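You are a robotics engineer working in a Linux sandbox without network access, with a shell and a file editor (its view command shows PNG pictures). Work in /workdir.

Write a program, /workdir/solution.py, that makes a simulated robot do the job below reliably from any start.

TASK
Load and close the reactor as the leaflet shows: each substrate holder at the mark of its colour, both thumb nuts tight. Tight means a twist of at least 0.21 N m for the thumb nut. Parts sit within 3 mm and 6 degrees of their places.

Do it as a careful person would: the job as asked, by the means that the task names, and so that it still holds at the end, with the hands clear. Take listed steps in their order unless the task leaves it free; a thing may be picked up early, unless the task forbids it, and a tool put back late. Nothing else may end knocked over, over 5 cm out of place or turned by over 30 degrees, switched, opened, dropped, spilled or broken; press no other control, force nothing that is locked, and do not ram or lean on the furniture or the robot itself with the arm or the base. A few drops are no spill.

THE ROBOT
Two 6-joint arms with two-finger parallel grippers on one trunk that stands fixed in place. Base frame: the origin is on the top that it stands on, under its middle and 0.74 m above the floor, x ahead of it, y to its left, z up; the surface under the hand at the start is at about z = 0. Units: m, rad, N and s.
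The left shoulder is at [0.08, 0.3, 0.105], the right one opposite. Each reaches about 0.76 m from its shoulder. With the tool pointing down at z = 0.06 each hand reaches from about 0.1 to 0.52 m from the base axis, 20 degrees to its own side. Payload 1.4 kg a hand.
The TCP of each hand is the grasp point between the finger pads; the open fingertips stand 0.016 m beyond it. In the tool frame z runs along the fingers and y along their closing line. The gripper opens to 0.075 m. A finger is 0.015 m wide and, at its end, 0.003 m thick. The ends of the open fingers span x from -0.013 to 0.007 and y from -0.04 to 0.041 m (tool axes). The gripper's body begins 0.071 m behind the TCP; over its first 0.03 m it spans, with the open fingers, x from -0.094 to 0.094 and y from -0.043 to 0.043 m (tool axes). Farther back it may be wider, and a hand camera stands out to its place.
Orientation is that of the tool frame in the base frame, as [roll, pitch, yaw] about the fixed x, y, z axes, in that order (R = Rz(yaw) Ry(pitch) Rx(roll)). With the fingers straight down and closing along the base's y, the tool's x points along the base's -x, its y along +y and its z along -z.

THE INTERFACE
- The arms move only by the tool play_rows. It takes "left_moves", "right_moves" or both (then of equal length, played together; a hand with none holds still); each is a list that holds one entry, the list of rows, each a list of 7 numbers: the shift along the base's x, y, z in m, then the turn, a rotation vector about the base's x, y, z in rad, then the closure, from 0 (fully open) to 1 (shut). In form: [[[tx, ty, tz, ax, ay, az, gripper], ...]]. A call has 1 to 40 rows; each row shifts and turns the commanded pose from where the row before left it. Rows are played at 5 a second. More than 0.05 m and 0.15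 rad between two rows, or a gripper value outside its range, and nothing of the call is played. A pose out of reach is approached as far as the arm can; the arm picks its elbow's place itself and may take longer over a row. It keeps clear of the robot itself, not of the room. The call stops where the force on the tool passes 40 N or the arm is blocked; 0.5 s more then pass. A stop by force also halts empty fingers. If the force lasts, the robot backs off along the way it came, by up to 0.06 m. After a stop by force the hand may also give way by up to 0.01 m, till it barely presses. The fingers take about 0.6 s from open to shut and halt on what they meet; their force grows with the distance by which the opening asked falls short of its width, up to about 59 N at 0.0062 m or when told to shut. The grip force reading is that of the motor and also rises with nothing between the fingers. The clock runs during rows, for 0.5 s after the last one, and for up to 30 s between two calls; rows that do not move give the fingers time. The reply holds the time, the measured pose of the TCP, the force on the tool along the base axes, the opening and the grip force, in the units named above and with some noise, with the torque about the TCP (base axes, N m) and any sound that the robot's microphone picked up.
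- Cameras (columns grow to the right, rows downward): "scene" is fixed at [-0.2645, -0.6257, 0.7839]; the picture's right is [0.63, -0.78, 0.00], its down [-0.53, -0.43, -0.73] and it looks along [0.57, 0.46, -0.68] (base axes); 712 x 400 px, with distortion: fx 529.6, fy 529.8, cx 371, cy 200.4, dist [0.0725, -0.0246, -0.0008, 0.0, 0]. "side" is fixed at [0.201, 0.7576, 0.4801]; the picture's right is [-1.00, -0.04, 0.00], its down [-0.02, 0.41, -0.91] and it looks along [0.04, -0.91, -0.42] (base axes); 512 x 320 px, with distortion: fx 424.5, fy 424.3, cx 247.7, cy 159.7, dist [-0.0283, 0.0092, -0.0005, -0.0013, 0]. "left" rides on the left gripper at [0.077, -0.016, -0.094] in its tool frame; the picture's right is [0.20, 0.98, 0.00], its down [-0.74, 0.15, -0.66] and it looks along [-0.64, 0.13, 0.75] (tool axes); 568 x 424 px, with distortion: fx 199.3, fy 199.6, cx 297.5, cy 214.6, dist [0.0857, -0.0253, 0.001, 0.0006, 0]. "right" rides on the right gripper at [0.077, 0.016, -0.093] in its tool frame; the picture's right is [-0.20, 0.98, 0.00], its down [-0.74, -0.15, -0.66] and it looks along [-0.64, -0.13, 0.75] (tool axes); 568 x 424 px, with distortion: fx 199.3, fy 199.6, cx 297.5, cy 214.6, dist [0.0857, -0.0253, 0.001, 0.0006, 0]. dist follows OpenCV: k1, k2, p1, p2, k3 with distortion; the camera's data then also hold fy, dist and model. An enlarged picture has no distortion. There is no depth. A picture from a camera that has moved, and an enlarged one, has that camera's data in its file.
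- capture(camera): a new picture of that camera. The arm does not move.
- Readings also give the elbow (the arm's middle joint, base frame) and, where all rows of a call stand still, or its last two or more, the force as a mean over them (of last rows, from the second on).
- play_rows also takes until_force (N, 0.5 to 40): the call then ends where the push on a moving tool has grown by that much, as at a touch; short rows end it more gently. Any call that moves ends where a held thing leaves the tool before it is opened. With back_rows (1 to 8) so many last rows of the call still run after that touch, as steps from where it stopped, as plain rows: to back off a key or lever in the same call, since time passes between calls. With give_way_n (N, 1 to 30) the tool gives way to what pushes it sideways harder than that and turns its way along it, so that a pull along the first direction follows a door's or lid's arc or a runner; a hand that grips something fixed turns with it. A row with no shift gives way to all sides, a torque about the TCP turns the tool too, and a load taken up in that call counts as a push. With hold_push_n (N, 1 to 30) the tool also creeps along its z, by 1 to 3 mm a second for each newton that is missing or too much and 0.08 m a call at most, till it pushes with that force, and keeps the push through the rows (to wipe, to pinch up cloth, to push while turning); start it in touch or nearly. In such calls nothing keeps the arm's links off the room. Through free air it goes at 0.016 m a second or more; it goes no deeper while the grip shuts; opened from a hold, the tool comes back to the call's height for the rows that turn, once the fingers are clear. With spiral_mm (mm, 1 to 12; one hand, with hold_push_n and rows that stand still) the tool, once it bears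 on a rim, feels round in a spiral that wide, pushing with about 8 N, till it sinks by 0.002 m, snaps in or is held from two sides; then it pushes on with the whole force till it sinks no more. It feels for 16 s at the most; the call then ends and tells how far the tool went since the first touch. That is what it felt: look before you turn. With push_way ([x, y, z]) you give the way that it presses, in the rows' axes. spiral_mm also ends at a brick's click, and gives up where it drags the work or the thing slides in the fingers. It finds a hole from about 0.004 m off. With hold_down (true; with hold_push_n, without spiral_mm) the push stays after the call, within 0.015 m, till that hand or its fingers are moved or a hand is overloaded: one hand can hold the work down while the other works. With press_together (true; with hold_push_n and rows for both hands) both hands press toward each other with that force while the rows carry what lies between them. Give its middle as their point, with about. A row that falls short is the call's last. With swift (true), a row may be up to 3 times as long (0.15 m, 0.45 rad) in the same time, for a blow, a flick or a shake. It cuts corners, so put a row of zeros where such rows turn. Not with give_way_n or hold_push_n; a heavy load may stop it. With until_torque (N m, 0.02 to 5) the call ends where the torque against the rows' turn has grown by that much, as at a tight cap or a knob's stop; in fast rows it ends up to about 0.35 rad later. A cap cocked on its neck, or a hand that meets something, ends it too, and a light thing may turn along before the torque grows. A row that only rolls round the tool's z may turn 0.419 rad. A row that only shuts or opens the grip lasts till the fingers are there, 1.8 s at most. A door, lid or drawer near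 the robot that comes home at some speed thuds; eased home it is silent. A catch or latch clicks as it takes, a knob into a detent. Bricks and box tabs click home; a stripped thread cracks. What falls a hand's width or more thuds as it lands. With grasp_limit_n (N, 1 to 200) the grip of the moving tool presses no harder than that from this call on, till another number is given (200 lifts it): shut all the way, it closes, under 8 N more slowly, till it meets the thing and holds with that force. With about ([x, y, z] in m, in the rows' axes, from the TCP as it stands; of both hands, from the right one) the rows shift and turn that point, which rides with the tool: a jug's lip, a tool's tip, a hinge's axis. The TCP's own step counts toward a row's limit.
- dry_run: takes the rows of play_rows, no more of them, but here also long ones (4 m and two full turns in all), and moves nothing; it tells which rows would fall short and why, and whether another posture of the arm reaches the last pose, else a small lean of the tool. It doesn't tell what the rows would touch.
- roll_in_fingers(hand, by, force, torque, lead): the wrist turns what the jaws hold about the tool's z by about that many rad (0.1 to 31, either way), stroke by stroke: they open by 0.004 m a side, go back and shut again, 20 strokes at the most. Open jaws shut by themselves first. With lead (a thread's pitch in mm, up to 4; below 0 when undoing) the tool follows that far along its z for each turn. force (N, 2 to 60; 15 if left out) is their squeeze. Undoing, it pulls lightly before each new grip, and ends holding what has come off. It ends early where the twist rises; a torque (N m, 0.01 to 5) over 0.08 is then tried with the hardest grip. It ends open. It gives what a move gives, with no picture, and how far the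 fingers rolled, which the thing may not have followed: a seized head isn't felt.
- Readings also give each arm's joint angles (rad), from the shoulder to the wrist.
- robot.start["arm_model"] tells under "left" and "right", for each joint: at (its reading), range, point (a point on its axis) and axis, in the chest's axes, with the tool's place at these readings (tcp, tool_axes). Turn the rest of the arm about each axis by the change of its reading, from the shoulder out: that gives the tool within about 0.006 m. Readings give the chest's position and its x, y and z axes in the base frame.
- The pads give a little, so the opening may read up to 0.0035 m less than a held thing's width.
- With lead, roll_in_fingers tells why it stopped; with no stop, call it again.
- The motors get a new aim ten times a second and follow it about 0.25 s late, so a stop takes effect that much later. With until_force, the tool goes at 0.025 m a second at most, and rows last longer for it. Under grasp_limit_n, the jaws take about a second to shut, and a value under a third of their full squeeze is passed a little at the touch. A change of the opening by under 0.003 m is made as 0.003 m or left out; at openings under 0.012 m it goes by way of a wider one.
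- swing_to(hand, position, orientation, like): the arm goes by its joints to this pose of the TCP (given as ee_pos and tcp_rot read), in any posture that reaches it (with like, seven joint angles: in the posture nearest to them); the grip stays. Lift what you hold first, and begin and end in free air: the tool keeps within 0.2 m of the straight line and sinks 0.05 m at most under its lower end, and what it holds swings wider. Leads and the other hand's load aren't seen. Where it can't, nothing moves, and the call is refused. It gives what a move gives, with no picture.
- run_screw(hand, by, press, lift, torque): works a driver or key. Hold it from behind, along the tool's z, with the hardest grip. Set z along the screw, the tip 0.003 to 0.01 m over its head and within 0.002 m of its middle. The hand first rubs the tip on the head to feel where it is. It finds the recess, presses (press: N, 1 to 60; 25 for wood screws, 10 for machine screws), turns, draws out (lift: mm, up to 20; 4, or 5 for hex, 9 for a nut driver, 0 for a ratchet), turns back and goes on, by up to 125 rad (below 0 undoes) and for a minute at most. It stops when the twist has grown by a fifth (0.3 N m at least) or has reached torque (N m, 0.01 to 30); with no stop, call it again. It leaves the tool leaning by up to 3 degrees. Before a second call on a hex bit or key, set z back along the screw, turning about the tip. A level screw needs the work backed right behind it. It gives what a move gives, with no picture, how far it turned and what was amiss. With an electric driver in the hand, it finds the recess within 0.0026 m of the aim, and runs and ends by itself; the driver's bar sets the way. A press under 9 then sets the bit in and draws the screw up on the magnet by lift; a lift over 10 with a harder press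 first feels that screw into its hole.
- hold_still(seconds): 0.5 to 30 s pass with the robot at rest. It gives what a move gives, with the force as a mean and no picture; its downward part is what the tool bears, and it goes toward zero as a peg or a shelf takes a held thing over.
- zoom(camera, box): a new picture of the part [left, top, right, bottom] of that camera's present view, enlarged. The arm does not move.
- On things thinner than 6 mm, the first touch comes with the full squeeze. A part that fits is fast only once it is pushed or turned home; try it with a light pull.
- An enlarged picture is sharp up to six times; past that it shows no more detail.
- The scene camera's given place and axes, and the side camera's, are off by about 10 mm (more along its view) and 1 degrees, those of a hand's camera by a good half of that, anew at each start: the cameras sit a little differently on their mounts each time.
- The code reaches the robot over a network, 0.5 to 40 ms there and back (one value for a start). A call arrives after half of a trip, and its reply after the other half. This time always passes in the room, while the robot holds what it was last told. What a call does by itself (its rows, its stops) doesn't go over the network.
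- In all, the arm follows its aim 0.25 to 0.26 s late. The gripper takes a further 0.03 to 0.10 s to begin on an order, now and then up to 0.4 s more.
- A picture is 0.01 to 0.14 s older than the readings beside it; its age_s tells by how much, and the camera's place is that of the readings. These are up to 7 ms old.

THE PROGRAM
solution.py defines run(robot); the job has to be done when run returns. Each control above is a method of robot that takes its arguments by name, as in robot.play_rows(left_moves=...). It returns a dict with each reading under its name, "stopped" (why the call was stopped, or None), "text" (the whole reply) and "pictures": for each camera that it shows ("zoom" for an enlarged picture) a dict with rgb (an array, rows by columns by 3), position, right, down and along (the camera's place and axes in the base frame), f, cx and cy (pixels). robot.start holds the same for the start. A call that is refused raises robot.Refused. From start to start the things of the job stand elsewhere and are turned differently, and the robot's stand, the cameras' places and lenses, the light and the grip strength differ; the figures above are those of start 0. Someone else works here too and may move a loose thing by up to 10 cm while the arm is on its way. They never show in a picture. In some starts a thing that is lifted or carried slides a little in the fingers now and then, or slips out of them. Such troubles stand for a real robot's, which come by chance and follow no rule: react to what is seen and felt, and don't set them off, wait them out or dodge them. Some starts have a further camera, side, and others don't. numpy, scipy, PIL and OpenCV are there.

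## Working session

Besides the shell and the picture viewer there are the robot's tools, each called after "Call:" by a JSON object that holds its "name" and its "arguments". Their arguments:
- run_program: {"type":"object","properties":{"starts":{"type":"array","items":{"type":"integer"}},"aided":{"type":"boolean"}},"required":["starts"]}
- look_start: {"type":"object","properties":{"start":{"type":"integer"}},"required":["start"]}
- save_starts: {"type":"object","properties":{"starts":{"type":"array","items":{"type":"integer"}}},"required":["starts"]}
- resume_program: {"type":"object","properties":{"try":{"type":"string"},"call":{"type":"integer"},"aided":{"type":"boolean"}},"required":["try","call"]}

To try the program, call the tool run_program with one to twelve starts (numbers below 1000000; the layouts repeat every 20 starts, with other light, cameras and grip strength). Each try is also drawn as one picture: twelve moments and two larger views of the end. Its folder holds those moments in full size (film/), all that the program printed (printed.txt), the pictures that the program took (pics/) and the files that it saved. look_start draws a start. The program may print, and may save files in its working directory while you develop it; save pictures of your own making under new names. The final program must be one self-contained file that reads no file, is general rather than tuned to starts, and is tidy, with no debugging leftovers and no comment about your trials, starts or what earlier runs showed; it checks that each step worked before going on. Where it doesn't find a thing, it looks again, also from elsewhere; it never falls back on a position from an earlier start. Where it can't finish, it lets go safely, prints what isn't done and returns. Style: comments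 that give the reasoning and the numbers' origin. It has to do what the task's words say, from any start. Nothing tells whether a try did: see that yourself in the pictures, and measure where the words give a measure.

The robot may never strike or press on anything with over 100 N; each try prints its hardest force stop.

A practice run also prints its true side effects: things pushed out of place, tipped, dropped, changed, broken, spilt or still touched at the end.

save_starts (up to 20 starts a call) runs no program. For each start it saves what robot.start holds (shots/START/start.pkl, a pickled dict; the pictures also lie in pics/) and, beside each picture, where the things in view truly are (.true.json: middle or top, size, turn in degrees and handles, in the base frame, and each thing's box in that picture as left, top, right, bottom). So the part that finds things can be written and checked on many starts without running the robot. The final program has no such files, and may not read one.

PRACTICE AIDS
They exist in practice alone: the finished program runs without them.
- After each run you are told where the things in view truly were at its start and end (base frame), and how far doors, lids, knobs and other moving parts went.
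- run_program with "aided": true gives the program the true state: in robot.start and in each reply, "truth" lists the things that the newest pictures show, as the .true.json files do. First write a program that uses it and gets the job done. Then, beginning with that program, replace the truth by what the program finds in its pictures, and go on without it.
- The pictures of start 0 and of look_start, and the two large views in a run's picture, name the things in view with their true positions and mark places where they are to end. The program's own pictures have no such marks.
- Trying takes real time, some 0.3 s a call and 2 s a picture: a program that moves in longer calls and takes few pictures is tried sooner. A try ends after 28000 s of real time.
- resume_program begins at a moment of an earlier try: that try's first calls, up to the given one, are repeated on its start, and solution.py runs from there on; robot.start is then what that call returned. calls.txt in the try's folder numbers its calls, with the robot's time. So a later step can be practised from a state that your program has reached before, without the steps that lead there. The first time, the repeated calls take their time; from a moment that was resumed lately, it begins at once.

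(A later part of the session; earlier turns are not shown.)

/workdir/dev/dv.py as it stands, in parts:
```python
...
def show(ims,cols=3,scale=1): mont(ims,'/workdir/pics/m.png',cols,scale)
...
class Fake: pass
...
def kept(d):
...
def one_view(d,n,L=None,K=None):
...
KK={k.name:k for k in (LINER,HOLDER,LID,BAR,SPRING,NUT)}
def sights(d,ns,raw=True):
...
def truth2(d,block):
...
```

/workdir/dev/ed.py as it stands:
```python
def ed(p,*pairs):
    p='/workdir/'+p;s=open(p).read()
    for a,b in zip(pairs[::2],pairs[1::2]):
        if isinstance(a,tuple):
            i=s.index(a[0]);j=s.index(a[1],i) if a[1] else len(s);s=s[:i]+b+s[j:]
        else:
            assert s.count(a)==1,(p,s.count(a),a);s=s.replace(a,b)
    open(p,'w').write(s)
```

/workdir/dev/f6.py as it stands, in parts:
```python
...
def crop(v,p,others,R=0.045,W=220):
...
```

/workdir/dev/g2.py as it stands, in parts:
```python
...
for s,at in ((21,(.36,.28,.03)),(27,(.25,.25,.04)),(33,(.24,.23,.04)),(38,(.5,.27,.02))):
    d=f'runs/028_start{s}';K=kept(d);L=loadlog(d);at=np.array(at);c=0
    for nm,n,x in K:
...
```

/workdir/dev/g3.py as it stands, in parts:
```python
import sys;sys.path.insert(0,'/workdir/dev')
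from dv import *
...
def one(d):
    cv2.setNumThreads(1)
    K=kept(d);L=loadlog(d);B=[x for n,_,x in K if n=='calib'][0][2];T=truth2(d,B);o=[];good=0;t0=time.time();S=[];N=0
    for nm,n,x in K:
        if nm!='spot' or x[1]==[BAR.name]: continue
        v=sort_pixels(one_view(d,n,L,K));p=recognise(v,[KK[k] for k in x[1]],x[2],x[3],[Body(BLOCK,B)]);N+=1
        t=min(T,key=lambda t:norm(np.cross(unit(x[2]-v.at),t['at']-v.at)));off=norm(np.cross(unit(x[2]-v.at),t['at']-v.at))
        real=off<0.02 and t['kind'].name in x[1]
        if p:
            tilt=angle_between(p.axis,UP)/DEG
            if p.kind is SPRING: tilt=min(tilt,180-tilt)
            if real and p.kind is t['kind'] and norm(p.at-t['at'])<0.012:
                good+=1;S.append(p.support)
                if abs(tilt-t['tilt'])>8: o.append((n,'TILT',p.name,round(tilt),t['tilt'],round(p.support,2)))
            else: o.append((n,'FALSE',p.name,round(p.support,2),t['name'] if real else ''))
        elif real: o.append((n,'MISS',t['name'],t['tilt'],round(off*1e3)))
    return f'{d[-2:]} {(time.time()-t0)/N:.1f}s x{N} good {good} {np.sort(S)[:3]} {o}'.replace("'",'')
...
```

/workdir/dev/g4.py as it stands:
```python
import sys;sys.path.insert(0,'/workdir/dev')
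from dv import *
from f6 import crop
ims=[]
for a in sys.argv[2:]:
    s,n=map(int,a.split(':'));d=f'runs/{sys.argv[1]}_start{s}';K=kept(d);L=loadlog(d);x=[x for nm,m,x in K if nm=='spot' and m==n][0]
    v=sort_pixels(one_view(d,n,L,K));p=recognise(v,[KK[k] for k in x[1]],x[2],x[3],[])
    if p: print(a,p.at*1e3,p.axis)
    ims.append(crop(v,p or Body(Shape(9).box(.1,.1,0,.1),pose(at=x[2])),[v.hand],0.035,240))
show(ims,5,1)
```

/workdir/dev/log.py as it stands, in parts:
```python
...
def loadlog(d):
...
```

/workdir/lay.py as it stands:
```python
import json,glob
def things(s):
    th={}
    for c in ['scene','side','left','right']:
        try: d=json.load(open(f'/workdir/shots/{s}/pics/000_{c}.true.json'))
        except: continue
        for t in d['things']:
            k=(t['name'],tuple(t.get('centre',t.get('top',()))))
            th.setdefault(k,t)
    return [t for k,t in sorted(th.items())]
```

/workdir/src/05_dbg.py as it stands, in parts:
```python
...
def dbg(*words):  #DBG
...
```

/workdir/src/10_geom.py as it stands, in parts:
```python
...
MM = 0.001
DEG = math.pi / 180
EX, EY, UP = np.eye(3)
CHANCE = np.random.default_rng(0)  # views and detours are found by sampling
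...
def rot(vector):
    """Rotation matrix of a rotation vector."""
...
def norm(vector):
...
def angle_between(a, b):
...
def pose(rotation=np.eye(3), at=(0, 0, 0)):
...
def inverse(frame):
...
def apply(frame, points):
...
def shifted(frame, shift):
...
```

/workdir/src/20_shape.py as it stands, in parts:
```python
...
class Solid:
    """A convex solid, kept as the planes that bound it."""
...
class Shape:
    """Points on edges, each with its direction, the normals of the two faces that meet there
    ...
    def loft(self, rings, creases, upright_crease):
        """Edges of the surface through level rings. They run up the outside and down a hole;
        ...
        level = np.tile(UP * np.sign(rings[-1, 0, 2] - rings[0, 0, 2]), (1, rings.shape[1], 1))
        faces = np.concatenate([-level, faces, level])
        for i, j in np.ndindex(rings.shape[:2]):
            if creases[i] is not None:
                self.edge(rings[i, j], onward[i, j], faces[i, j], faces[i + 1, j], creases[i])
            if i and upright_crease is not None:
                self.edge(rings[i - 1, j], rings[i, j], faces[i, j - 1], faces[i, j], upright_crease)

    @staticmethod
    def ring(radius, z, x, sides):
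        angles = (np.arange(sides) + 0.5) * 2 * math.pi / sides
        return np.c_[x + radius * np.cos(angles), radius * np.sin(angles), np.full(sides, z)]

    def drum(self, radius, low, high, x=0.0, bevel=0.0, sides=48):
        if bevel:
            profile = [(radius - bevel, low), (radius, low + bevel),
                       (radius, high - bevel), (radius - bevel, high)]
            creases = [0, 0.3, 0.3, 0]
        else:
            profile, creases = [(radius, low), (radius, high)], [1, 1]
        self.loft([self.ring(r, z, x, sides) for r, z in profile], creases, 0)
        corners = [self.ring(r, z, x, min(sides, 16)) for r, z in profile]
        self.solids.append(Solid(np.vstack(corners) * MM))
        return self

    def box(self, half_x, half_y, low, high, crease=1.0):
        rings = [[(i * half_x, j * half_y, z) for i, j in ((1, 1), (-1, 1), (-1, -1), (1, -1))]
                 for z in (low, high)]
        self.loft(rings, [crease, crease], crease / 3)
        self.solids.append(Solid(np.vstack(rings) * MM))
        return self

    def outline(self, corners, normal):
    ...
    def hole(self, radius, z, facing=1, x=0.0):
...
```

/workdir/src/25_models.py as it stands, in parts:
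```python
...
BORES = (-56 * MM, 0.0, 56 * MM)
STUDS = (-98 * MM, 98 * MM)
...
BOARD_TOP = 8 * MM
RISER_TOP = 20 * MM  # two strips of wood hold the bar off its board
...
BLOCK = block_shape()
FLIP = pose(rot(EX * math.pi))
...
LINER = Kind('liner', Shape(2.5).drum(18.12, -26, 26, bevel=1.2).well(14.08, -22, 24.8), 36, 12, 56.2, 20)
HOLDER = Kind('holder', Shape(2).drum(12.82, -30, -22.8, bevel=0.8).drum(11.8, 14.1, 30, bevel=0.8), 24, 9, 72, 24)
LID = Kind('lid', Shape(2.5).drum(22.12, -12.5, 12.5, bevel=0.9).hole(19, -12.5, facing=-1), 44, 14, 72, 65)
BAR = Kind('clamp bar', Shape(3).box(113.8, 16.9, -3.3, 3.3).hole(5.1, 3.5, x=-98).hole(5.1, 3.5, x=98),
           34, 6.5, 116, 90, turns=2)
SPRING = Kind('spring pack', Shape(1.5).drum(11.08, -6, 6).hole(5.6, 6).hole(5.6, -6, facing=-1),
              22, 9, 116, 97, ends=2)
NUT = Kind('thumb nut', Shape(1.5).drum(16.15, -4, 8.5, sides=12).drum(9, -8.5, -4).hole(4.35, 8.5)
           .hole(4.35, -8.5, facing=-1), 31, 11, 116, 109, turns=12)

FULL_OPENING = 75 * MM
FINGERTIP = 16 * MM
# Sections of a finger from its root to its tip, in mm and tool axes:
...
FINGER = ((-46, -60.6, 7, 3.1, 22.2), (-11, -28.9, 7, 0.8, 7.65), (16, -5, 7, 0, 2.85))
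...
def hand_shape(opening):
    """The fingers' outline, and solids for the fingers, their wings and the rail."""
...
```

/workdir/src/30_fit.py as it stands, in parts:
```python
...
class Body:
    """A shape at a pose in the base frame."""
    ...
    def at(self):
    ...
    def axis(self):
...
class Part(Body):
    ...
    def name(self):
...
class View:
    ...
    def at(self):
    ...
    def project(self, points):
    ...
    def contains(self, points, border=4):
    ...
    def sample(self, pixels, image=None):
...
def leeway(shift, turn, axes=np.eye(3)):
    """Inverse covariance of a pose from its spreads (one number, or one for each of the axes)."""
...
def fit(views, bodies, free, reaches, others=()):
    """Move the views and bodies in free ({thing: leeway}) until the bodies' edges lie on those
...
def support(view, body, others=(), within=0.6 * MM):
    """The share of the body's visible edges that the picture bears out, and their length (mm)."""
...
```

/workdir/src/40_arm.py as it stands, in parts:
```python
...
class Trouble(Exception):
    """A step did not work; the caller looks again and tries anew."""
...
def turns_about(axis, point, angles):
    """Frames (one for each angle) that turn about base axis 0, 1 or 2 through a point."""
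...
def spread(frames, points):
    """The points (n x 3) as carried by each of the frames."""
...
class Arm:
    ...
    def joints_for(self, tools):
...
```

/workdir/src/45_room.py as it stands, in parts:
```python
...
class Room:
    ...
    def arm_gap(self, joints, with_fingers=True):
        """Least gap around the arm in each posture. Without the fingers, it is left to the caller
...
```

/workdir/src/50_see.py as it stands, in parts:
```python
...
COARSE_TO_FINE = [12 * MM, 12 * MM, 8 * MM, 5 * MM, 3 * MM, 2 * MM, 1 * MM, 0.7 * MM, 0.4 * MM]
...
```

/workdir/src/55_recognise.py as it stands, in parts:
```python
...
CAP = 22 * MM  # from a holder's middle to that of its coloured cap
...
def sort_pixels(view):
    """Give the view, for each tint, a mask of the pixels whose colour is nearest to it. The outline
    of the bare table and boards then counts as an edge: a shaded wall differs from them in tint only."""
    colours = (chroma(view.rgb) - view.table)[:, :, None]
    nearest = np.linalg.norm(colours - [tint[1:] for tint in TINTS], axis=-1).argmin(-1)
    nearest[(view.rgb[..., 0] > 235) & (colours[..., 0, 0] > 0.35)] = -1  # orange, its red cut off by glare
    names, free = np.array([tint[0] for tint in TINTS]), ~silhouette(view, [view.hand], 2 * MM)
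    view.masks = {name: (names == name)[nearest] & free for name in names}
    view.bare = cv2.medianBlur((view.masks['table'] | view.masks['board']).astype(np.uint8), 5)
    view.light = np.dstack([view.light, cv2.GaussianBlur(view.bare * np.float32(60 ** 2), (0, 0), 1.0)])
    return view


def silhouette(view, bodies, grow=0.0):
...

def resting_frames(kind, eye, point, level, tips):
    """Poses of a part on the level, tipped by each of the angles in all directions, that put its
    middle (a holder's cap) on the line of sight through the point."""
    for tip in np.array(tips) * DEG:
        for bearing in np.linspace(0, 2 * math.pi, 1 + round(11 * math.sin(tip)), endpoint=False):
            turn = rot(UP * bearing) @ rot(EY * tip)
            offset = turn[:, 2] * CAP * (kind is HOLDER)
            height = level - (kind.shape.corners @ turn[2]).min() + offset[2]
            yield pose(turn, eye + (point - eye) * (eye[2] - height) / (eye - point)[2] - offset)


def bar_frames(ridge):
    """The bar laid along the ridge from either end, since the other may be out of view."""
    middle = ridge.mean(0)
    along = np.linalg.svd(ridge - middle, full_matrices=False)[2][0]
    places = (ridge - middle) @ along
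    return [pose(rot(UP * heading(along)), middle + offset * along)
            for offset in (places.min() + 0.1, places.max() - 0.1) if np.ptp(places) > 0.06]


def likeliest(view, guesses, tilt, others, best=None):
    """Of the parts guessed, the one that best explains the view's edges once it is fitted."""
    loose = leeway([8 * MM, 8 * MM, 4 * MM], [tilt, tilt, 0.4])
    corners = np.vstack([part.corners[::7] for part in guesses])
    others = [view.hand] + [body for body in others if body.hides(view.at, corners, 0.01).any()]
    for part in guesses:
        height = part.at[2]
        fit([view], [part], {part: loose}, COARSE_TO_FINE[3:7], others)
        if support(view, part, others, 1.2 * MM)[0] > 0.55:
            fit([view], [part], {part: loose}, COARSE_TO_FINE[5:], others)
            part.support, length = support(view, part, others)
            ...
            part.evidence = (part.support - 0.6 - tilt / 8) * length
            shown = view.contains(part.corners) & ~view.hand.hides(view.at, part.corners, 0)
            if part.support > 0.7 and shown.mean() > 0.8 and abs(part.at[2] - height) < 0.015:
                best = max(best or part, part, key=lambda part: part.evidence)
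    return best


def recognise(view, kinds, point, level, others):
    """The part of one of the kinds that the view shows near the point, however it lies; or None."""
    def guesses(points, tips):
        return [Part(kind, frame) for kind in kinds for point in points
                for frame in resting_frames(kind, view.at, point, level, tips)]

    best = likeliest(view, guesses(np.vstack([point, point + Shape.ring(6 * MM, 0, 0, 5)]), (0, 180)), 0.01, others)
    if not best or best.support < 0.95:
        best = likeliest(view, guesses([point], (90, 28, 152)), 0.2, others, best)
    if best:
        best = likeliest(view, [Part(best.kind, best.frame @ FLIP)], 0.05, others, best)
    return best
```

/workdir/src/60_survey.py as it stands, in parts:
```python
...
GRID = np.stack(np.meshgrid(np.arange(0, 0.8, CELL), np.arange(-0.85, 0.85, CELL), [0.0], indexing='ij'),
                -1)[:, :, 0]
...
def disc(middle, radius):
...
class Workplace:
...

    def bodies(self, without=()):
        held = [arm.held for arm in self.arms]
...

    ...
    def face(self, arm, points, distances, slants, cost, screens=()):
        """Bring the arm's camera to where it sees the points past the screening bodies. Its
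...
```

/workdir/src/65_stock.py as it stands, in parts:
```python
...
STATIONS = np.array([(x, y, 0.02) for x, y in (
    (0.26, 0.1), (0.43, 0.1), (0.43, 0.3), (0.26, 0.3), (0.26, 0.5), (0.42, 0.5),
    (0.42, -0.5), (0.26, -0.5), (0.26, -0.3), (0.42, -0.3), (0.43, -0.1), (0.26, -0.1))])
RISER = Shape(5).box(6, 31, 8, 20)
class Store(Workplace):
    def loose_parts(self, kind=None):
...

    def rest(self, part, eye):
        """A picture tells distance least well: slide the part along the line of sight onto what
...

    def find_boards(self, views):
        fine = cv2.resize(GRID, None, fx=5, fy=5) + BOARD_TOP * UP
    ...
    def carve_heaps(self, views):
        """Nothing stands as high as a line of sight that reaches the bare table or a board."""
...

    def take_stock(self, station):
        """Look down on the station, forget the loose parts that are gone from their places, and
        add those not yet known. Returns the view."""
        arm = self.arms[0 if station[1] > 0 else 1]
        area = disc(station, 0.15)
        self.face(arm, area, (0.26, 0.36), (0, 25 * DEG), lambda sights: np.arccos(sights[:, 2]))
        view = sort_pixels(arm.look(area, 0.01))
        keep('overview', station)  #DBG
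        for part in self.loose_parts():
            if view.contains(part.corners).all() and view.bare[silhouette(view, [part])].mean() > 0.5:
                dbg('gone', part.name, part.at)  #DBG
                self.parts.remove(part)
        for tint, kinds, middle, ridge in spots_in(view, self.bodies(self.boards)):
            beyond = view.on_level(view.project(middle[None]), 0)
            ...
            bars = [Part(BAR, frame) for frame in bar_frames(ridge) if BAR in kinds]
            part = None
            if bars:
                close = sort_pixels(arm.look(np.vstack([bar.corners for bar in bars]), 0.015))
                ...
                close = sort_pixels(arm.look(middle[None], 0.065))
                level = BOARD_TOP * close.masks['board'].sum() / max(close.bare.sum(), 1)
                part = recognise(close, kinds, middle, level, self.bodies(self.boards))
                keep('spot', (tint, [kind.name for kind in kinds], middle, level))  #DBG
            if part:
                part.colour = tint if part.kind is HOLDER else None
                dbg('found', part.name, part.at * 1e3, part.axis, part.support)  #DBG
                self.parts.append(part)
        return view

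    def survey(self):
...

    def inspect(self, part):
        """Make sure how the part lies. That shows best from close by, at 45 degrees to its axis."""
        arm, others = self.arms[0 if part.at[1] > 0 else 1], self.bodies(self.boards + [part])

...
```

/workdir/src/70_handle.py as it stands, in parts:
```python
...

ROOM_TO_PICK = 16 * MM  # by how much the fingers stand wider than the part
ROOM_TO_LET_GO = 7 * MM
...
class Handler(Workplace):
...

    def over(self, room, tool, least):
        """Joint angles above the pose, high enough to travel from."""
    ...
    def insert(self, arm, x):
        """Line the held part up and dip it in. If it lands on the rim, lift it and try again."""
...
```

View /workdir/pics/m.png

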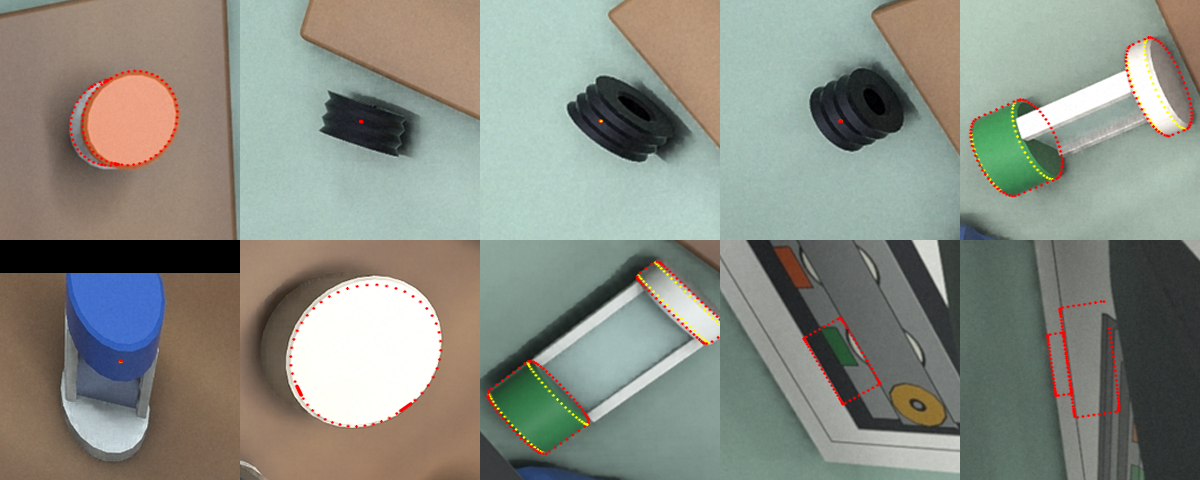

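```bash
cd /workdir
python - <<'E'
import sys;sys.path.insert(0,'/workdir/dev')
from ed import ed
ed('src/20_shape.py',"x=0.0, bevel=0.0, sides=48):","x=0.0, bevel=0.0, sides=48, crease=1.0):","(radius, high)], [1, 1]","(radius, high)], [crease, crease]")
ed('src/25_models.py',"drum(11.08, -6, 6)","drum(11.08, -6, 6, crease=0.3)")
ed('src/55_recognise.py',"""        return [Part(kind, frame) for kind in kinds for point in points
                for frame in resting_frames(kind, view.at, point, level, tips)]""","""        return [Part(kind, frame) for kind, point, tip in itertools.product(kinds, points, tips)
                if tip % 90 == 0 or kind.half < kind.width / 2  # only a flat part can lean on an edge
                for frame in resting_frames(kind, view.at, point, level, tip * DEG)]""",
("def resting_frames","def bar_frames"),'''def resting_frames(kind, eye, point, level, tip):
    """Poses of a part on the level, tipped by the angle in all directions, that put its middle
    (a holder's cap) on the line of sight through the point."""
    for bearing in np.linspace(0, 2 * math.pi, 1 + round(15 * math.sin(tip)), endpoint=False):
        turn = rot(UP * bearing) @ rot(EY * tip)
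        offset = turn[:, 2] * CAP * (kind is HOLDER)
        height = level - (kind.shape.corners @ turn[2]).min() + offset[2]
        yield pose(turn, eye + (point - eye) * (eye[2] - height) / (eye - point)[2] - offset)


''',
"""            if part.support > 0.7 and shown.mean() > 0.8 and abs(part.at[2] - height) < 0.015:
""","""            if part.support > 0.68 and shown.mean() > 0.8 and abs(part.at[2] - height) < 0.012:
""",
"def likeliest(",'''def stands_out(view, part, tint):
    """Whether the part is set off from what is around it, as no drawing in the leaflet is."""
    rim = silhouette(view, [part], 5 * MM) & ~silhouette(view, [part], 2 * MM)
    return (view.masks[tint] | view.masks['grey'])[rim].mean() < 0.6


def likeliest(''')
ed('src/65_stock.py',"            if part:\n","            if part and stands_out(close, part, tint):\n")
ed('dev/g3.py',"        if p:\n","        if p and stands_out(v,p,x[0]):\n","off<0.02 and","off<0.026 and")
E
OMP_NUM_THREADS=1 OPENBLAS_NUM_THREADS=1 python dev/g3.py 028
```

```text
21 0.5s x40 good 13 [0.83 0.91 0.92] [(68, FALSE, holder, 0.97, orange substrate holder), (69, TILT, lid, 8, 0, 1.0), (72, MISS, white liner, 90, 9), (85, MISS, white liner, 0, 18)]
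27 0.6s x35 good 13 [0.77 0.82 0.86] [(69, MISS, white liner, 0, 13), (109, MISS, disc spring pack, 90, 3), (113, MISS, disc spring pack, 90, 5), (116, MISS, disc spring pack, 90, 5)]
30 0.7s x56 good 13 [0.78 0.91 0.92] [(69, MISS, blue substrate holder, 0, 5), (80, MISS, white liner, 90, 23), (149, FALSE, thumb nut, 0.68, ), (153, FALSE, thumb nut, 0.76, ), (155, FALSE, thumb nut, 0.83, )]
31 0.5s x30 good 16 [0.84 0.9  0.91] [(103, MISS, disc spring pack, 90, 3)]
33 0.5s x27 good 14 [0.83 0.92 0.94] [(76, MISS, liner lid, 17, 13)]
36 0.5s x25 good 14 [0.71 0.87 0.91] [(65, MISS, white liner, 0, 13)]
38 0.7s x29 good 14 [0.86 0.93 0.93] [(87, MISS, white liner, 90, 4), (125, TILT, thumb nut, 11, 0, 1.0)]
```

```bash
cd /workdir && python - <<'E'
import sys;sys.path.insert(0,'/workdir/dev')
from ed import ed
ed('src/55_recognise.py',"    return (view.masks[tint] | view.masks['grey'])[rim].mean() < 0.6","    return sum(mask[rim].mean() for name, mask in view.masks.items() if name not in (tint, 'grey')) > 0.35")
E
cat > dev/g5.py <<'E'
import sys;sys.path.insert(0,'/workdir/dev')
from dv import *
from f6 import crop
def ribbed(w,side):
    s=Shape(1.5);s.loft([s.ring(11.08,z,0,48) for z in(-6,-2,2,6)],[w,w,w,w],side);s.solids=SPRING.shape.solids;return s.hole(5.6,6).hole(5.6,-6,facing=-1)
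def lathe():
    s=Shape(1.5);P=[(11.08 if i%2==0 else 9.3,2*i-6) for i in range(7)];s.loft([s.ring(r,z,0,48) for r,z in P],[.3,None,.3,None,.3,None,.3],0)
    s.solids=[Solid(np.vstack([s.ring(r,z,0,16) for r,z in P[max(i-1,0):i+2]])*MM) for i in(0,2,4,6)];return s.hole(5.6,6).hole(5.6,-6,facing=-1)
ims=[]
for sh in (SPRING.shape,ribbed(.3,None),lathe()):
  for s,n in((27,109),(27,113),(27,116),(31,103)):
    d=f'runs/028_start{s}';K=kept(d);L=loadlog(d);x=[x for nm,m,x in K if nm=='spot' and m==n][0];v=sort_pixels(one_view(d,n,L,K));B=[]
    for f in resting_frames(SPRING,v.at,x[2],x[3],math.pi/2):
        b=Body(sh,f);fit([v],[b],{b:leeway([8*MM,8*MM,4*MM],[.2,.2,.4])},COARSE_TO_FINE[3:7]+COARSE_TO_FINE[5:]);B.append((support(v,b)[0],b))
    su,b=max(B,key=lambda x:x[0]);im=crop(v,b,[],0.02,200);cv2.putText(im,f'{su:.2f}',(2,14),0,0.5,(0,0,255),1);ims.append(im)
show(ims,4,1)
E
python dev/g5.py && echo ok
```

```text
ok
```

View /workdir/pics/m.png

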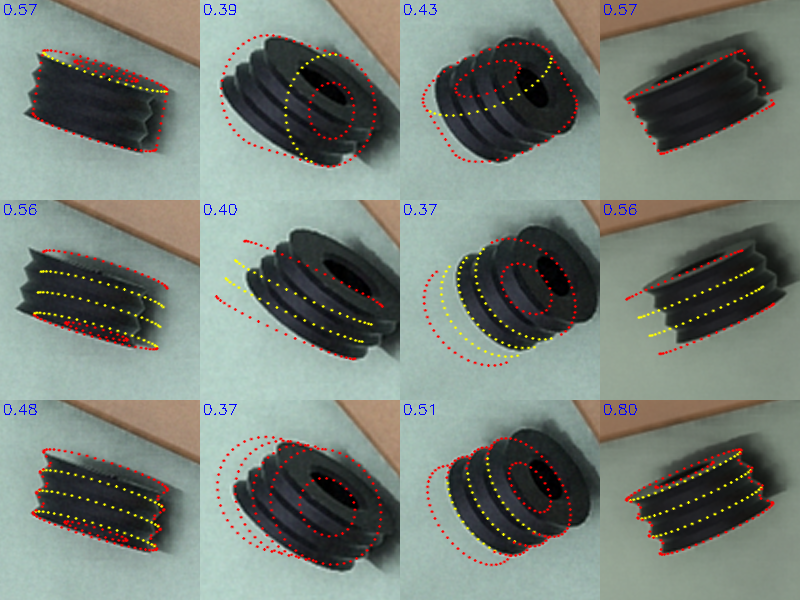

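```bash
cd /workdir && cat > dev/g6.py <<'E'
import sys;sys.path.insert(0,'/workdir/dev')
from dv import *
from f6 import crop
C=dict(table=(255,255,255),board=(200,170,140),grey=(90,90,90),yellow=(230,210,0),blue=(0,0,255),orange=(255,80,0),green=(0,200,0))
ims=[]
for s,n in((27,109),(27,113),(27,116),(31,103)):
    d=f'runs/028_start{s}';K=kept(d);L=loadlog(d);x=[x for nm,m,x in K if nm=='spot' and m==n][0];o=max(m for nm,m,_ in K if nm=='overview' and m<n)
    for k in(o,n):
        v=sort_pixels(one_view(d,k,L,K));dot=Body(Shape(9).box(.1,.1,0,.1),pose(at=x[2]));ims.append(crop(v,dot,[],0.022,150));v.rgb=sum(m[...,None]*np.array(C[k],np.uint8) for k,m in v.masks.items());ims.append(crop(v,dot,[],0.022,150))
show(ims,8,1)
E
python dev/g6.py && echo ok
```

```text
ok
```

View /workdir/pics/m.png

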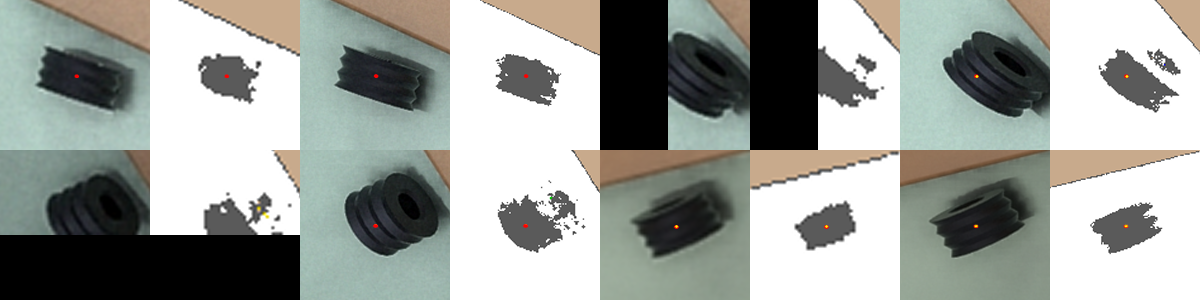

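```bash
cd /workdir && python - <<'E'
import sys;sys.path.insert(0,'/workdir/dev')
from ed import ed
ed('src/20_shape.py',"x=0.0, bevel=0.0, sides=48, crease=1.0):","x=0.0, bevel=0.0, sides=48):","(radius, high)], [crease, crease]","(radius, high)], [1, 1]",
"    def box(",'''    def ribs(self, crest, groove, heights):
        """A drum whose radius goes to and fro between the heights."""
        radii = [(crest, groove)[i % 2] for i in range(len(heights))]
        self.loft([self.ring(r, z, 0, 48) for r, z in zip(radii, heights)],
                  [0.3 if r == crest else None for r in radii], 0)
        corners = [self.ring(r, z, 0, 16) * MM for r, z in zip(radii, heights)]
        self.solids += [Solid(np.vstack(corners[max(i - 1, 0):i + 2])) for i in range(0, len(radii), 2)]
        return self

    def box(''')
ed('src/25_models.py',"drum(11.08, -6, 6, crease=0.3)","ribs(11.08, 9.3, range(-6, 7, 2))")
ed('src/55_recognise.py',"    names, free = np","""    green = view.rgb[..., 1]
    nearest[(nearest == 0) & (green < 0.4 * np.median(np.append(green[nearest == 0], 0)))] = 2  # black steel mirrors the table
    names, free = np""")
E
OMP_NUM_THREADS=1 OPENBLAS_NUM_THREADS=1 python dev/g3.py 028
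cat > dev/g7.py <<'E'
import sys;sys.path.insert(0,'/workdir/dev')
from dv import *
for d in sorted(glob.glob('runs/028_*')):
    K=kept(d);L=loadlog(d);T=truth2(d,[x for n,_,x in K if n=='calib'][0][2])
    for nm,n,x in K:
        if nm=='inspect' and (x[0]==SPRING.name):
            v=sort_pixels(one_view(d,n,L,K));t0=time.time();p=recognise(v,[KK[x[0]]],x[1][:3,3],x[2],[]);t=min(T,key=lambda t:norm(t['at']-x[1][:3,3]))
            print((round(p.support,2),round(angle_between(p.axis,UP)/DEG),t['tilt'],round((p.at-t['at'])[2]*1e3)) if p else None,end=' ')
E
python dev/g7.py
```

```text
21 0.5s x40 good 13 [0.78 0.83 0.83] [(68, FALSE, holder, 0.97, orange substrate holder), (69, TILT, lid, 8, 0, 1.0), (72, MISS, white liner, 90, 9), (85, MISS, white liner, 0, 18)]
27 0.6s x35 good 13 [0.75 0.76 0.8 ] [(69, MISS, white liner, 0, 13), (109, MISS, disc spring pack, 90, 3), (113, MISS, disc spring pack, 90, 5), (116, MISS, disc spring pack, 90, 5)]
30 0.5s x56 good 12 [0.82 0.91 0.92] [(69, MISS, blue substrate holder, 0, 5), (80, MISS, white liner, 90, 23), (121, MISS, disc spring pack, 30, 2)]
31 0.4s x30 good 17 [0.79 0.86 0.89] []
33 0.4s x27 good 14 [0.83 0.92 0.94] [(76, MISS, liner lid, 17, 13), (107, TILT, spring pack, 16, 0, 0.99)]
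36 0.6s x25 good 14 [0.71 0.83 0.88] [(65, MISS, white liner, 0, 13), (102, TILT, spring pack, 13, 0, 0.99)]
38 0.6s x29 good 14 [0.82 0.88 0.93] [(87, MISS, white liner, 90, 4), (118, TILT, spring pack, 18, 0, 0.97), (125, TILT, thumb nut, 11, 0, 1.0)]
(0.88, 0, 0, -1) (0.87, 0, 0, 0) None (0.83, 89, 90, -1) (0.86, 150, 30, -1) (0.82, 0, 0, 1) (0.84, 179, 0, 0) (0.9, 0, 0, 1) (0.74, 90, 90, 0) (0.92, 180, 0, -1) (0.88, 0, 0, -2) (0.87, 0, 0, -2) (0.9, 180, 0, -1) (0.88, 0, 0, 0) (0.98, 179, 0, 0) (0.88, 180, 0, 2) (0.89, 180, 0, 1) 
```

```bash
cd /workdir && cat > dev/g7.py <<'E'
import sys;sys.path.insert(0,'/workdir/dev')
import dv
from dv import *
C=[]
for d in sorted(glob.glob('runs/028_*')):
    K=kept(d);L=loadlog(d);T=[t for t in truth2(d,[x for n,_,x in K if n=='calib'][0][2]) if t['kind'] is SPRING]
    for nm,n,x in K:
        if nm=='inspect' and x[0]==SPRING.name: pt,lv=x[1][:3,3],x[2]
        elif nm=='spot' and SPRING.name in x[1]: pt,lv=x[2],x[3]
        else: continue
        t=min(T,key=lambda t:norm(t['at']-pt))
        if norm((t['at']-pt)[:2])<0.02 and t['tilt']>5: C.append((sort_pixels(one_view(d,n,L,K)),pt,lv,t))
def drum(c,h):
    s=Shape(1.5);s.loft([s.ring(11.08,z,0,48) for z in(-6,6)],[c,c],0);s.solids=Shape(1).drum(11.08,-6,6).solids;n=len(s.edges);s.hole(5.6,6).hole(5.6,-6,facing=-1);s.edges[n:,12]=h;return s
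full=list(COARSE_TO_FINE);rib=SPRING.shape
for nm,sh in(('rib',rib),('drum.3',drum(.3,1)),('drum.3.4',drum(.3,.4))):
  for r in(5,3,2):
    SPRING.shape=sh;COARSE_TO_FINE[:]=np.minimum(full,r*MM);o=[]
    for v,pt,lv,t in C:
        p=recognise(v,[SPRING],pt,lv,[]);o.append(f"{p.support:.2f}/{round(90-abs(90-angle_between(p.axis,UP)/DEG)-t['tilt'])}" if p else '  --  ')
    print(nm,r,*o)
E
python dev/g7.py
```

```text
rib 5 0.75/0   --     --     --   0.80/-1   --   0.83/-1   --   0.86/0 0.79/-1 0.91/-1 0.74/0
rib 3 0.75/0 0.82/-2   --     --   0.79/0   --   0.83/-1   --   0.86/0 0.76/-1 0.89/-1 0.75/0
rib 2 0.75/0 0.78/-2   --     --   0.80/-1   --   0.82/0   --   0.86/0 0.76/-1 0.91/-1 0.77/0
drum.3 5 0.89/0   --     --     --   0.82/-2   --   0.89/0 0.79/0 0.93/0 0.75/0 0.83/-1 0.81/0
drum.3 3 0.89/0 0.75/-2   --     --   0.71/-5   --   0.88/0 0.77/1 0.93/0 0.74/-1 0.84/-1 0.81/0
drum.3 2 0.88/0 0.75/-2   --     --   0.72/-5   --   0.85/0 0.78/0 0.92/0 0.75/0 0.83/-1 0.79/0
drum.3.4 5 0.88/0   --     --     --   0.81/-2 0.68/-2 0.93/0 0.76/1 0.94/-2 0.76/0 0.82/-1 0.79/0
drum.3.4 3 0.90/0 0.75/-2   --     --   0.80/-2   --   0.94/0 0.78/1 0.96/-2 0.75/0 0.82/-1 0.82/0
drum.3.4 2 0.88/0 0.75/-2   --     --   0.82/-2   --   0.93/-1 0.76/1 0.95/-2 0.76/0 0.82/-1 0.80/-1
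```

```bash
cd /workdir
python - <<'E'
import sys;sys.path.insert(0,'/workdir/dev')
from ed import ed
ed('src/20_shape.py',"x=0.0, bevel=0.0, sides=48):","x=0.0, bevel=0.0, sides=48, crease=1.0):","(radius, high)], [1, 1]","(radius, high)], [crease, crease]",("    def ribs(","    def box("),"")
ed('src/25_models.py',"ribs(11.08, 9.3, range(-6, 7, 2))","drum(11.08, -6, 6, crease=0.3)","34, 6.5, 116","34, 5.5, 116","31, 11, 116, 109,","31, 11, 116, 114.4,")
ed('src/55_recognise.py',"        fit([view], [part], {part: loose}, COARSE_TO_FINE[3:7], others)","        fit([view], [part], {part: loose}, np.array([5, 3, 2, 1]) * part.kind.width / 36, others)",
"""    if not best or best.support < 0.95:
        best = likeliest(view, guesses([point], (90, 28, 152)), 0.2, others, best)
""","""    for points, enough in (([point], 0.95), (point + Shape.ring(4 * MM, 0, 0, 3), 0.8)):
        if not best or best.support < enough:
            best = likeliest(view, guesses(points, (90, 28, 152)), 0.2, others, best)
""")
ed('src/65_stock.py',"""    def take_stock(self, station):
        \"\"\"Look down on the station, forget the loose parts that are gone from their places, and
        add those not yet known. Returns the view.\"\"\"
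        arm = self.arms[0 if station[1] > 0 else 1]
        area = disc(station, 0.15)
        self.face(arm, area, (0.26, 0.36), (0, 25 * DEG), lambda sights: np.arccos(sights[:, 2]))
""",'''    def forget_gone(self, view):
        """Forget the loose parts in whose places the view shows bare ground. Returns them."""
        gone = [part for part in self.loose_parts() if view.contains(part.corners).all()
                and view.bare[silhouette(view, [part])].mean() > 0.65]
        self.parts = [part for part in self.parts if part not in gone]
        dbg('gone', [(part.name, part.at) for part in gone]) if gone else None  #DBG
        return gone

    def take_stock(self, station, slant=0.0):
        """Look down on the station and bring the list of parts up to date. Returns the view."""
        arm, area = self.arm_near(station), disc(station, 0.15)
        self.face(arm, area, (0.26, 0.36), (0, slant + 25 * DEG), lambda sights: abs(np.arccos(sights[:, 2]) - slant))
''',("        for part in self.loose_parts():\n            if view.contains","        for tint, kinds, middle"),"        self.forget_gone(view)\n",
"                self.parts.append(part)\n","                self.parts.append(part)\n                self.rest(part, view.at, [RISER_TOP if part.kind is BAR else level])\n",
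"            part = None\n            if bars:","            part, level = None, self.level_at(view, middle)\n            if bars:",
"                level = BOARD_TOP * close.masks['board'].sum() / max(close.bare.sum(), 1)\n","",
("    def rest(","    def find_boards"),'''    @staticmethod
    def level_at(view, point):
        """The height of the ground around the point, judged by how much of it is wood."""
        pixels = view.project(disc(point, 0.05))[None]
        wood = view.sample(pixels, view.masks['board'].astype(np.uint8)).sum()
        return BOARD_TOP * min(wood / max(view.sample(pixels, view.bare).sum(), 1), 1)

    @staticmethod
    def rest(part, eye, levels):
        """A picture tells distance least well: slide the part along the line of sight onto the
        nearest of the levels, unless it clearly lies on something higher."""
        drop = min(part.corners[:, 2].min() - np.array(levels), key=abs)
        if drop < 7 * MM:
            part.frame = shifted(part.frame, (part.at - eye) * drop / (eye - part.at)[2])
        dbg('  drop', drop * 1e3)  #DBG

''',
"""                drop = \\
                self.rest(part, view.at)
                dbg('inspected', part.name, part.at * 1e3, part.axis, seen.support, 'drop', drop * 1e3)  #DBG""","""                self.rest(part, view.at, self.levels(apply(part.frame, part.shape.skin)))
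                dbg('inspected', part.name, part.at * 1e3, part.axis, seen.support)  #DBG""",
"self.arms[0 if part.at[1] > 0 else 1]","self.arm_near(part.at)",
"    def inspect(",'''    def lacking(self):
        return [kind for kind, places in LEAFLET if sum(part.kind is kind for part in self.parts) < len(places)]

    def search(self, near):
        """Look for the lacking parts, outward from a place; then once more, aslant."""
        near = np.clip(near, STATIONS.min(0) - [0.04, 0.08, 0], STATIONS.max(0) + [0.04, 0.08, 0])
        stations = [near] + sorted(STATIONS, key=lambda station: norm(station - near))
        for slant, station in itertools.product((0, 30 * DEG), stations):
            if self.lacking():
                self.carve_heaps([self.take_stock(station + CHANCE.uniform(-0.03, 0.03, 3) * [1, 1, 0], slant)])

    def inspect(''')
ed('src/60_survey.py',"    def bodies(self","    def arm_near(self, point):\n        return self.arms[0 if point[1] > 0 else 1]\n\n    def bodies(self")
ed('src/25_models.py',"\nFULL_OPENING =","# The leaflet's steps: each kind of part, and its places along the block.\nLEAFLET = ((LINER, BORES), (HOLDER, BORES), (LID, BORES), (BAR, (0.0,)), (SPRING, STUDS), (NUT, STUDS))\n\nFULL_OPENING =")
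E
cat > src/68_plan.py <<'E'
# ---------------------------------------------------------------------------------------------
# Planning how to hold a part
# ---------------------------------------------------------------------------------------------

ROOM_TO_PICK = 16 * MM  # by how much the fingers stand wider than the part
ROOM_TO_LET_GO = 7 * MM
LEANS = np.arange(-115, 116, 5) * DEG
REGRIP = 4.0  # the cost of setting a part down and taking it anew


def grasp(kind, lean):
    """The tool's pose in a part's frame, leant about the fingers' closing line. The part's axis
    runs through the middle of the pads' stretch that touches it. That stretch lies at the part's
    end, for between a holder's ends there is glass."""
    tool = pose(rot(EY * (math.pi + lean))) @ pose(at=(-0.5 * MM, 0, max(kind.bite / 2, 5 * MM) - FINGERTIP))
    _, back, front, _, _ = FINGER[-1]
    lowest = apply(tool, [(back * MM, 0, FINGERTIP), (front * MM, 0, FINGERTIP)])[:, 2].min()
    return shifted(tool, UP * (kind.half - kind.bite - lowest))


def around(frame, kind):
    """The frames that a part could as well have."""
    return np.vstack([frame @ end @ turns_about(2, np.zeros(3), kind.turns) for end in kind.ends])


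def awkwardness(room, tools, opening, stroke=0.015, thinning=1):
    """The cost of each tool pose: infinite where the hand does not fit, or cannot rise by stroke."""
    arm, costs = room.arm, np.full(tools.shape[:-2], math.inf)
    downward = tools[..., 2, 2] < -0.3
    tools = tools[downward]
    joints, raised = arm.joints_for(tools), arm.joints_for(pose(at=UP * stroke) @ tools)
    spare = np.minimum(arm.linkage.spare(joints), arm.linkage.spare(raised))
    wide, gap = np.zeros((2, len(tools)))
    good = (spare > 0.06) & (np.abs(joints[:, 5]) < arm.linkage.range[5, 1] - 0.27)  # room for a twist
    wide[good] = room.arm_gap(joints[good], with_fingers=False)
    good = wide > 4 * MM
    skin = hand_shape(opening).skin[::thinning]
    margins = np.clip(-0.1 * skin[:, 2], 0, 5 * MM)  # only the fingertips are guided by sight
    good[good] = room.gap(spread(tools[good], skin), margins, horizon=2 * MM) > 0.8 * MM
    # Raised a little, the fingertips are clear of what the part stands on, and the gap that is
    # left is the one to its neighbours.
    gap[good] = room.gap(spread(tools[good], skin) + 10 * MM * UP, horizon=12 * MM)
    cost = (5 * MM / np.maximum(gap, MM)) ** 3 + (6 * MM / np.maximum(wide, MM)) ** 2 + (0.06 / spare) ** 2
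    cost += (np.maximum(1.15 - raised[:, 2], 0) / 0.15) ** 2  # a stretched arm is clumsy and feels forces poorly
    cost += 2 * (1 + tools[:, 2, 2]) + 8 * tools[:, 2, 1] ** 2  # best from above, closing level
    costs[downward] = np.where(gap > 2.5 * MM, cost, math.inf)
    return costs


def seating_costs(room, kind, seat, holds):
    """The tool poses with which each hold could put the part home, and their costs."""
    tools = around(shifted(seat, 4 * MM * UP), kind) @ holds[..., None, :, :]
    costs = awkwardness(room, tools, kind.width + ROOM_TO_LET_GO, kind.entry - kind.seat + 2 * MM)
    return tools, costs + (np.arccos(np.clip(-tools[..., 2, 2], -1, 1)) / (16 * DEG)) ** 2


def settling_angle(kind, frame):
    """How far from the frame a part may be tilted when it is let go: under half of what topples it."""
    topples = math.atan2(kind.width / 2, kind.half)
    return 0.45 * (topples if abs(frame[2, 2]) > 0.5 else math.pi / 2 - topples) * (kind is not BAR) + 0.01


class Planner(Store):
    def seat(self, kind, x):
        """A part's frame when it is home, x along the block."""
        return self.block.frame @ pose(at=(x, 0, kind.seat + kind.half))

    def free_places(self, part, count=9):
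        """Level places with room around them, well apart; those on the way to the block first."""
        points = GRID[(np.abs(GRID[..., 0] - 0.33) < 0.16) & (np.abs(GRID[..., 1]) < 0.5)]
        cloud, size = self.room(self.arms[0], [part]).tree.data, norm(part.shape.corners.max(0))
        room = cKDTree(cloud[cloud[:, 2] > BOARD_TOP + MM, :2]).query(points[:, :2])[0] - size
        levels = np.array([self.levels(points + offset) for offset in disc(np.zeros(3), size + 5 * MM)])
        detour = sum(np.linalg.norm(points - body.at, axis=1) for body in (part, self.block))
        merit = np.where((np.ptp(levels, axis=0) == 0) & (room > 0.01), 1 + np.minimum(room, 0.06) - 0.1 * detour, 0)
        places = []
        while merit.any() and len(places) < count:
            places.append(points[merit.argmax()] + levels[0, merit.argmax()] * UP)
            merit[np.linalg.norm(points - places[-1], axis=1) < 0.08] = 0
        return places

    def stopovers(self, part):
        """For each way to set the part down at a free place, the frames that it could as well have."""
        kind, ways = part.kind, []
        for place in self.free_places(part):
            headings = [rot(UP * angle) for angle in np.arange(0, 360, 30) * DEG]
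            if kind is BAR:
                ways += [around(pose(turn, place + kind.half * UP), kind) for turn in headings[:6]]
            else:
                ways.append(around(pose(at=place + kind.half * UP), kind)[::len(kind.turns) // 12])
                ways += [pose(turn @ rot(EY * math.pi / 2), place + kind.width / 2 * UP)
                         @ turns_about(2, np.zeros(3), np.array([0, math.pi])) for turn in headings]
        return ways

    def plan(self, part, x):
        """The next move toward having the part home at x: the arm, its tool pose on the part, and
        where to set the part down, or None if it can go straight in. A part that lies on its side
        or its head, or that the fitting arm cannot reach, needs one to three such stopovers."""
        kind, rooms = part.kind, [self.room(arm, [part]) for arm in self.arms]
        holds = np.array([[end @ grasp(kind, lean) for lean in LEANS] for end in (np.eye(4), FLIP)])
        opening = kind.width + ROOM_TO_PICK
        # Costs are tabled by arm, by the end that is held, and by lean.
        tools = around(part.frame, kind) @ holds[:, :, None]
        picks = np.array([awkwardness(room, tools, opening) for room in rooms])
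        home = np.array([seating_costs(room, kind, self.seat(kind, x), holds)[1].min(-1) for room in rooms])
        onward, ways = home[None], [None]
        if (picks.min(-1) + home).min() > picks.min() + home.min() + REGRIP:
            ways += self.stopovers(part)
            takes = np.array([[awkwardness(room, frames @ holds[:, :, None], opening, thinning=3).min(-1)
                               for room in rooms] for frames in ways[1:]]).reshape(-1, *home.shape)
            # Setting a part down tilted needs the tool pose of a neighbouring lean.
            tilts = np.abs(LEANS - LEANS[:, None]) / np.reshape(
                [settling_angle(kind, frames[0]) for frames in ways[1:]], (-1, 1, 1, 1, 1))
            puts = (takes[..., None, :] + np.where(tilts > 1, math.inf, 2 * tilts ** 2)).min(-1)
            for _ in range(3):
                later = (takes + onward.min(0)).min((1, 2, 3), keepdims=True)
                onward = np.vstack([home[None], puts + REGRIP + later])
        totals = picks + onward.min(0)[..., None]
        side, end, lean, turn = np.unravel_index(totals.argmin(), totals.shape)
        if totals.min() == math.inf:
            raise Trouble(f'there is no way to take the {part.name} to its place')
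        way = ways[onward[:, side, end, lean].argmin()]
        dbg('plan', part.name, self.arms[side].name, 'cost', totals.min(), 'end', end, 'lean', LEANS[lean] / DEG, None if way is None else (way[0][:3, 3], way[0][:3, 2]))  #DBG
        self.last_plan = totals.min(), end, LEANS[lean] / DEG  #DBG
        return self.arms[side], tools[end, lean, turn], None if way is None else way[0]

    def landing(self, arm, frame):
        """The best tool pose for setting the held part down at the frame, as it is held now."""
        kind, most = arm.held.kind, settling_angle(arm.held.kind, frame)
        tilts = np.linspace(-1.3, 1.3, 11) * most  # the part may have pivoted since the plan was made
        frames = around(frame, kind) @ np.array([pose(rot(arm.grip[1, :3] * tilt)) for tilt in tilts])[:, None]
        lowest = spread(frames, kind.shape.corners)[..., 2].min(-1)
        frames[..., 2, 3] += self.levels([frame[:3, 3]])[0] - lowest
        tools = frames @ inverse(arm.grip)
        costs = awkwardness(self.room(arm), pose(at=2 * MM * UP) @ tools, kind.width + ROOM_TO_PICK)
        costs += 2 * (tilts[:, None] / most) ** 2
        if costs.min() == math.inf:
            raise Trouble(f'the {arm.held.name} cannot be set down as it is held')
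        return tools.reshape(-1, 4, 4)[costs.argmin()]


E
cat >> dev/dv.py <<'E'
def world(d,idx=-1,cls=None):
    S=[x for name,n,x in kept(d) if name=='state'][idx];rb=Fake();rb.start=loadlog(d)[0][3]
    for p in rb.start['pictures'].values(): p['rgb']=np.tile(np.uint8([140,160,148]),(424,568,1))
    w=(cls or Planner)(rb);load_state(w,S);return w
exec(open('/workdir/dev/x_load.py').read())
E
cat > dev/x_load.py <<'E'
def load_state(w,S):
    K={k.name:k for k,_ in LEAFLET}
    w.block=Body(BLOCK,S['block']);w.colours=S['colours'];w.heaps=S['heaps']
    w.boards=[Body(RISER if c[2]>0.015 else Shape(5).box(c[0]*1e3,c[1]*1e3,0,8),f) for c,f in S['boards']]
    w.parts=[Part(K[k],f,c) for k,f,c,_ in S['parts']]
    for p,x in zip(w.parts,S['parts']): p.place=x[3]
    for a,d in zip(w.arms,S['arms']):
        a.__dict__.update(d);a.held=None if d['held'] is None else w.parts[d['held']]
E
python - <<'E'
s=open('/workdir/src/70_handle.py').read()
a=s.index('ROOM_TO_PICK =');b=s.index('    def over(')
open('/workdir/src/70_handle.py','w').write(s[:a]+'class Handler(Planner):\n'+s[b:])
E
cat > dev/h1.py <<'E'
import sys;sys.path.insert(0,'/workdir/dev')
from dv import *
import multiprocessing
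def chain(w,p,x):
    o=''
    for _ in range(6):
        try:
            a,tool,way=w.plan(p,x);o+=f'{a.name[0]}{"~"*w.last_plan[1]}{w.last_plan[2]:.0f}({w.last_plan[0]:.0f})'
            if way is None: break
            a.held,a.grip=p,inverse(tool)@p.frame
            try: t=w.landing(a,way);o+=f'>{"U" if way[2,2]>.5 else "L"}{min(angle_between((t@a.grip)[:3,2],s*way[:3,2]) for s in(1,-1))/DEG:.0f}>'
            finally: a.held=None
            p.frame=way
        except Trouble as e: o+='FAIL '+str(e)[:12];break
    return o
def one(d):
    w=world(d);o=[];t0=time.time()
    for k,X in LEAFLET:
        for x,p in zip(X,sorted(w.loose_parts(k),key=lambda p:(abs(p.axis[2])<.9,norm(p.at-w.block.at)))):
            o.append(k.name[:3]+('/%.0f'%(angle_between(p.axis,UP)/DEG))*int(abs(p.axis[2])<.98)+':'+chain(w,p,x));p.frame=w.seat(k,x);p.place=x
    return f'{d[-2:]} {time.time()-t0:.0f}s '+' '.join(o)
if __name__=='__main__': print('\n'.join(multiprocessing.Pool(2).map(one,sorted(glob.glob(f'runs/028_*')),1)))
E
export OMP_NUM_THREADS=1 OPENBLAS_NUM_THREADS=1; timeout 560 python dev/h1.py
```

```text
21 50s lin:l0(5)>U0>r0(0) lin/88:l~90(10)>L0>l-55(6)>U4>r0(0) hol:r5(1) hol:l-25(4) hol:l20(2) lid:r5(1) lid:l-20(3) lid:l5(1) cla:r-5(1) spr:r-5(0) spr:r-20(2) thu:r-5(0) thu/45:r55(8)>U15>r-15(2)
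27 57s lin:l0(0) lin:l0(0) lin:l0(0) hol:l5(1) hol/91:l~75(11)>L0>l-60(6)>U0>l5(1) lid:l0(0) lid:l0(0) lid:l0(0) cla:r-15(1) spr/89:r~-70(8)>U22>l15(1) spr/153:r5(1) thu:r-30(5) thu:r0(0)
30 71s lin:r-25(3) lin/90:l~75(10)>L0>r45(6)>U0>r0(0) lin/90:l-60(6)>U4>r0(0) hol:r0(0) hol:l0(5)>U0>r0(0) hol:l0(5)>U0>r0(0) lid:r0(0) lid:r-25(3) lid:r0(1) cla:r0(0) spr:r-5(1) spr/31:r-45(5)>U7>r5(1) thu:r0(0) thu:r5(1)
31 45s lin:l20(2) lin:l-20(2) lin:l-25(3) hol:r10(1) hol:l-25(3) hol:l-25(4) lid:r10(1) lid:l10(2) lid:l-25(3) cla:r0(0) spr:r0(0) spr/90:r-65(7)>U22>r~5(1) thu:r0(0) thu:r5(1)
33 32s lin:l0(0) lin:l0(0) lin:l15(2) hol:l5(1) hol:l10(1) lid:l0(0) lid:l-5(0) lid/17:l15(2) cla:FAIL there is no  spr:r-10(1) spr:r~-15(1) thu:r-30(4) thu:r-15(1)
36 55s lin:l0(0) lin:l10(2) lin/87:l~90(11)>L0>l-60(7)>U4>r0(0) hol:l5(1) hol:l20(2) hol/91:l~70(12)>L8>r50(7)>U0>r10(1) lid:l0(0) lid:l10(1) lid:l-25(3) cla:r-5(1) spr:r~0(0) spr:r-20(2) thu:r0(0) thu:r-20(3)
38 34s lin:l15(2) lin:l-25(3) hol:l-25(3) hol:l-25(4) hol:l-30(5) lid:l10(1) lid:l20(2) lid/13:l-25(4) cla:r-5(0) spr:r~25(3) spr:r~0(0) thu:r-25(3) thu:r0(0)
```

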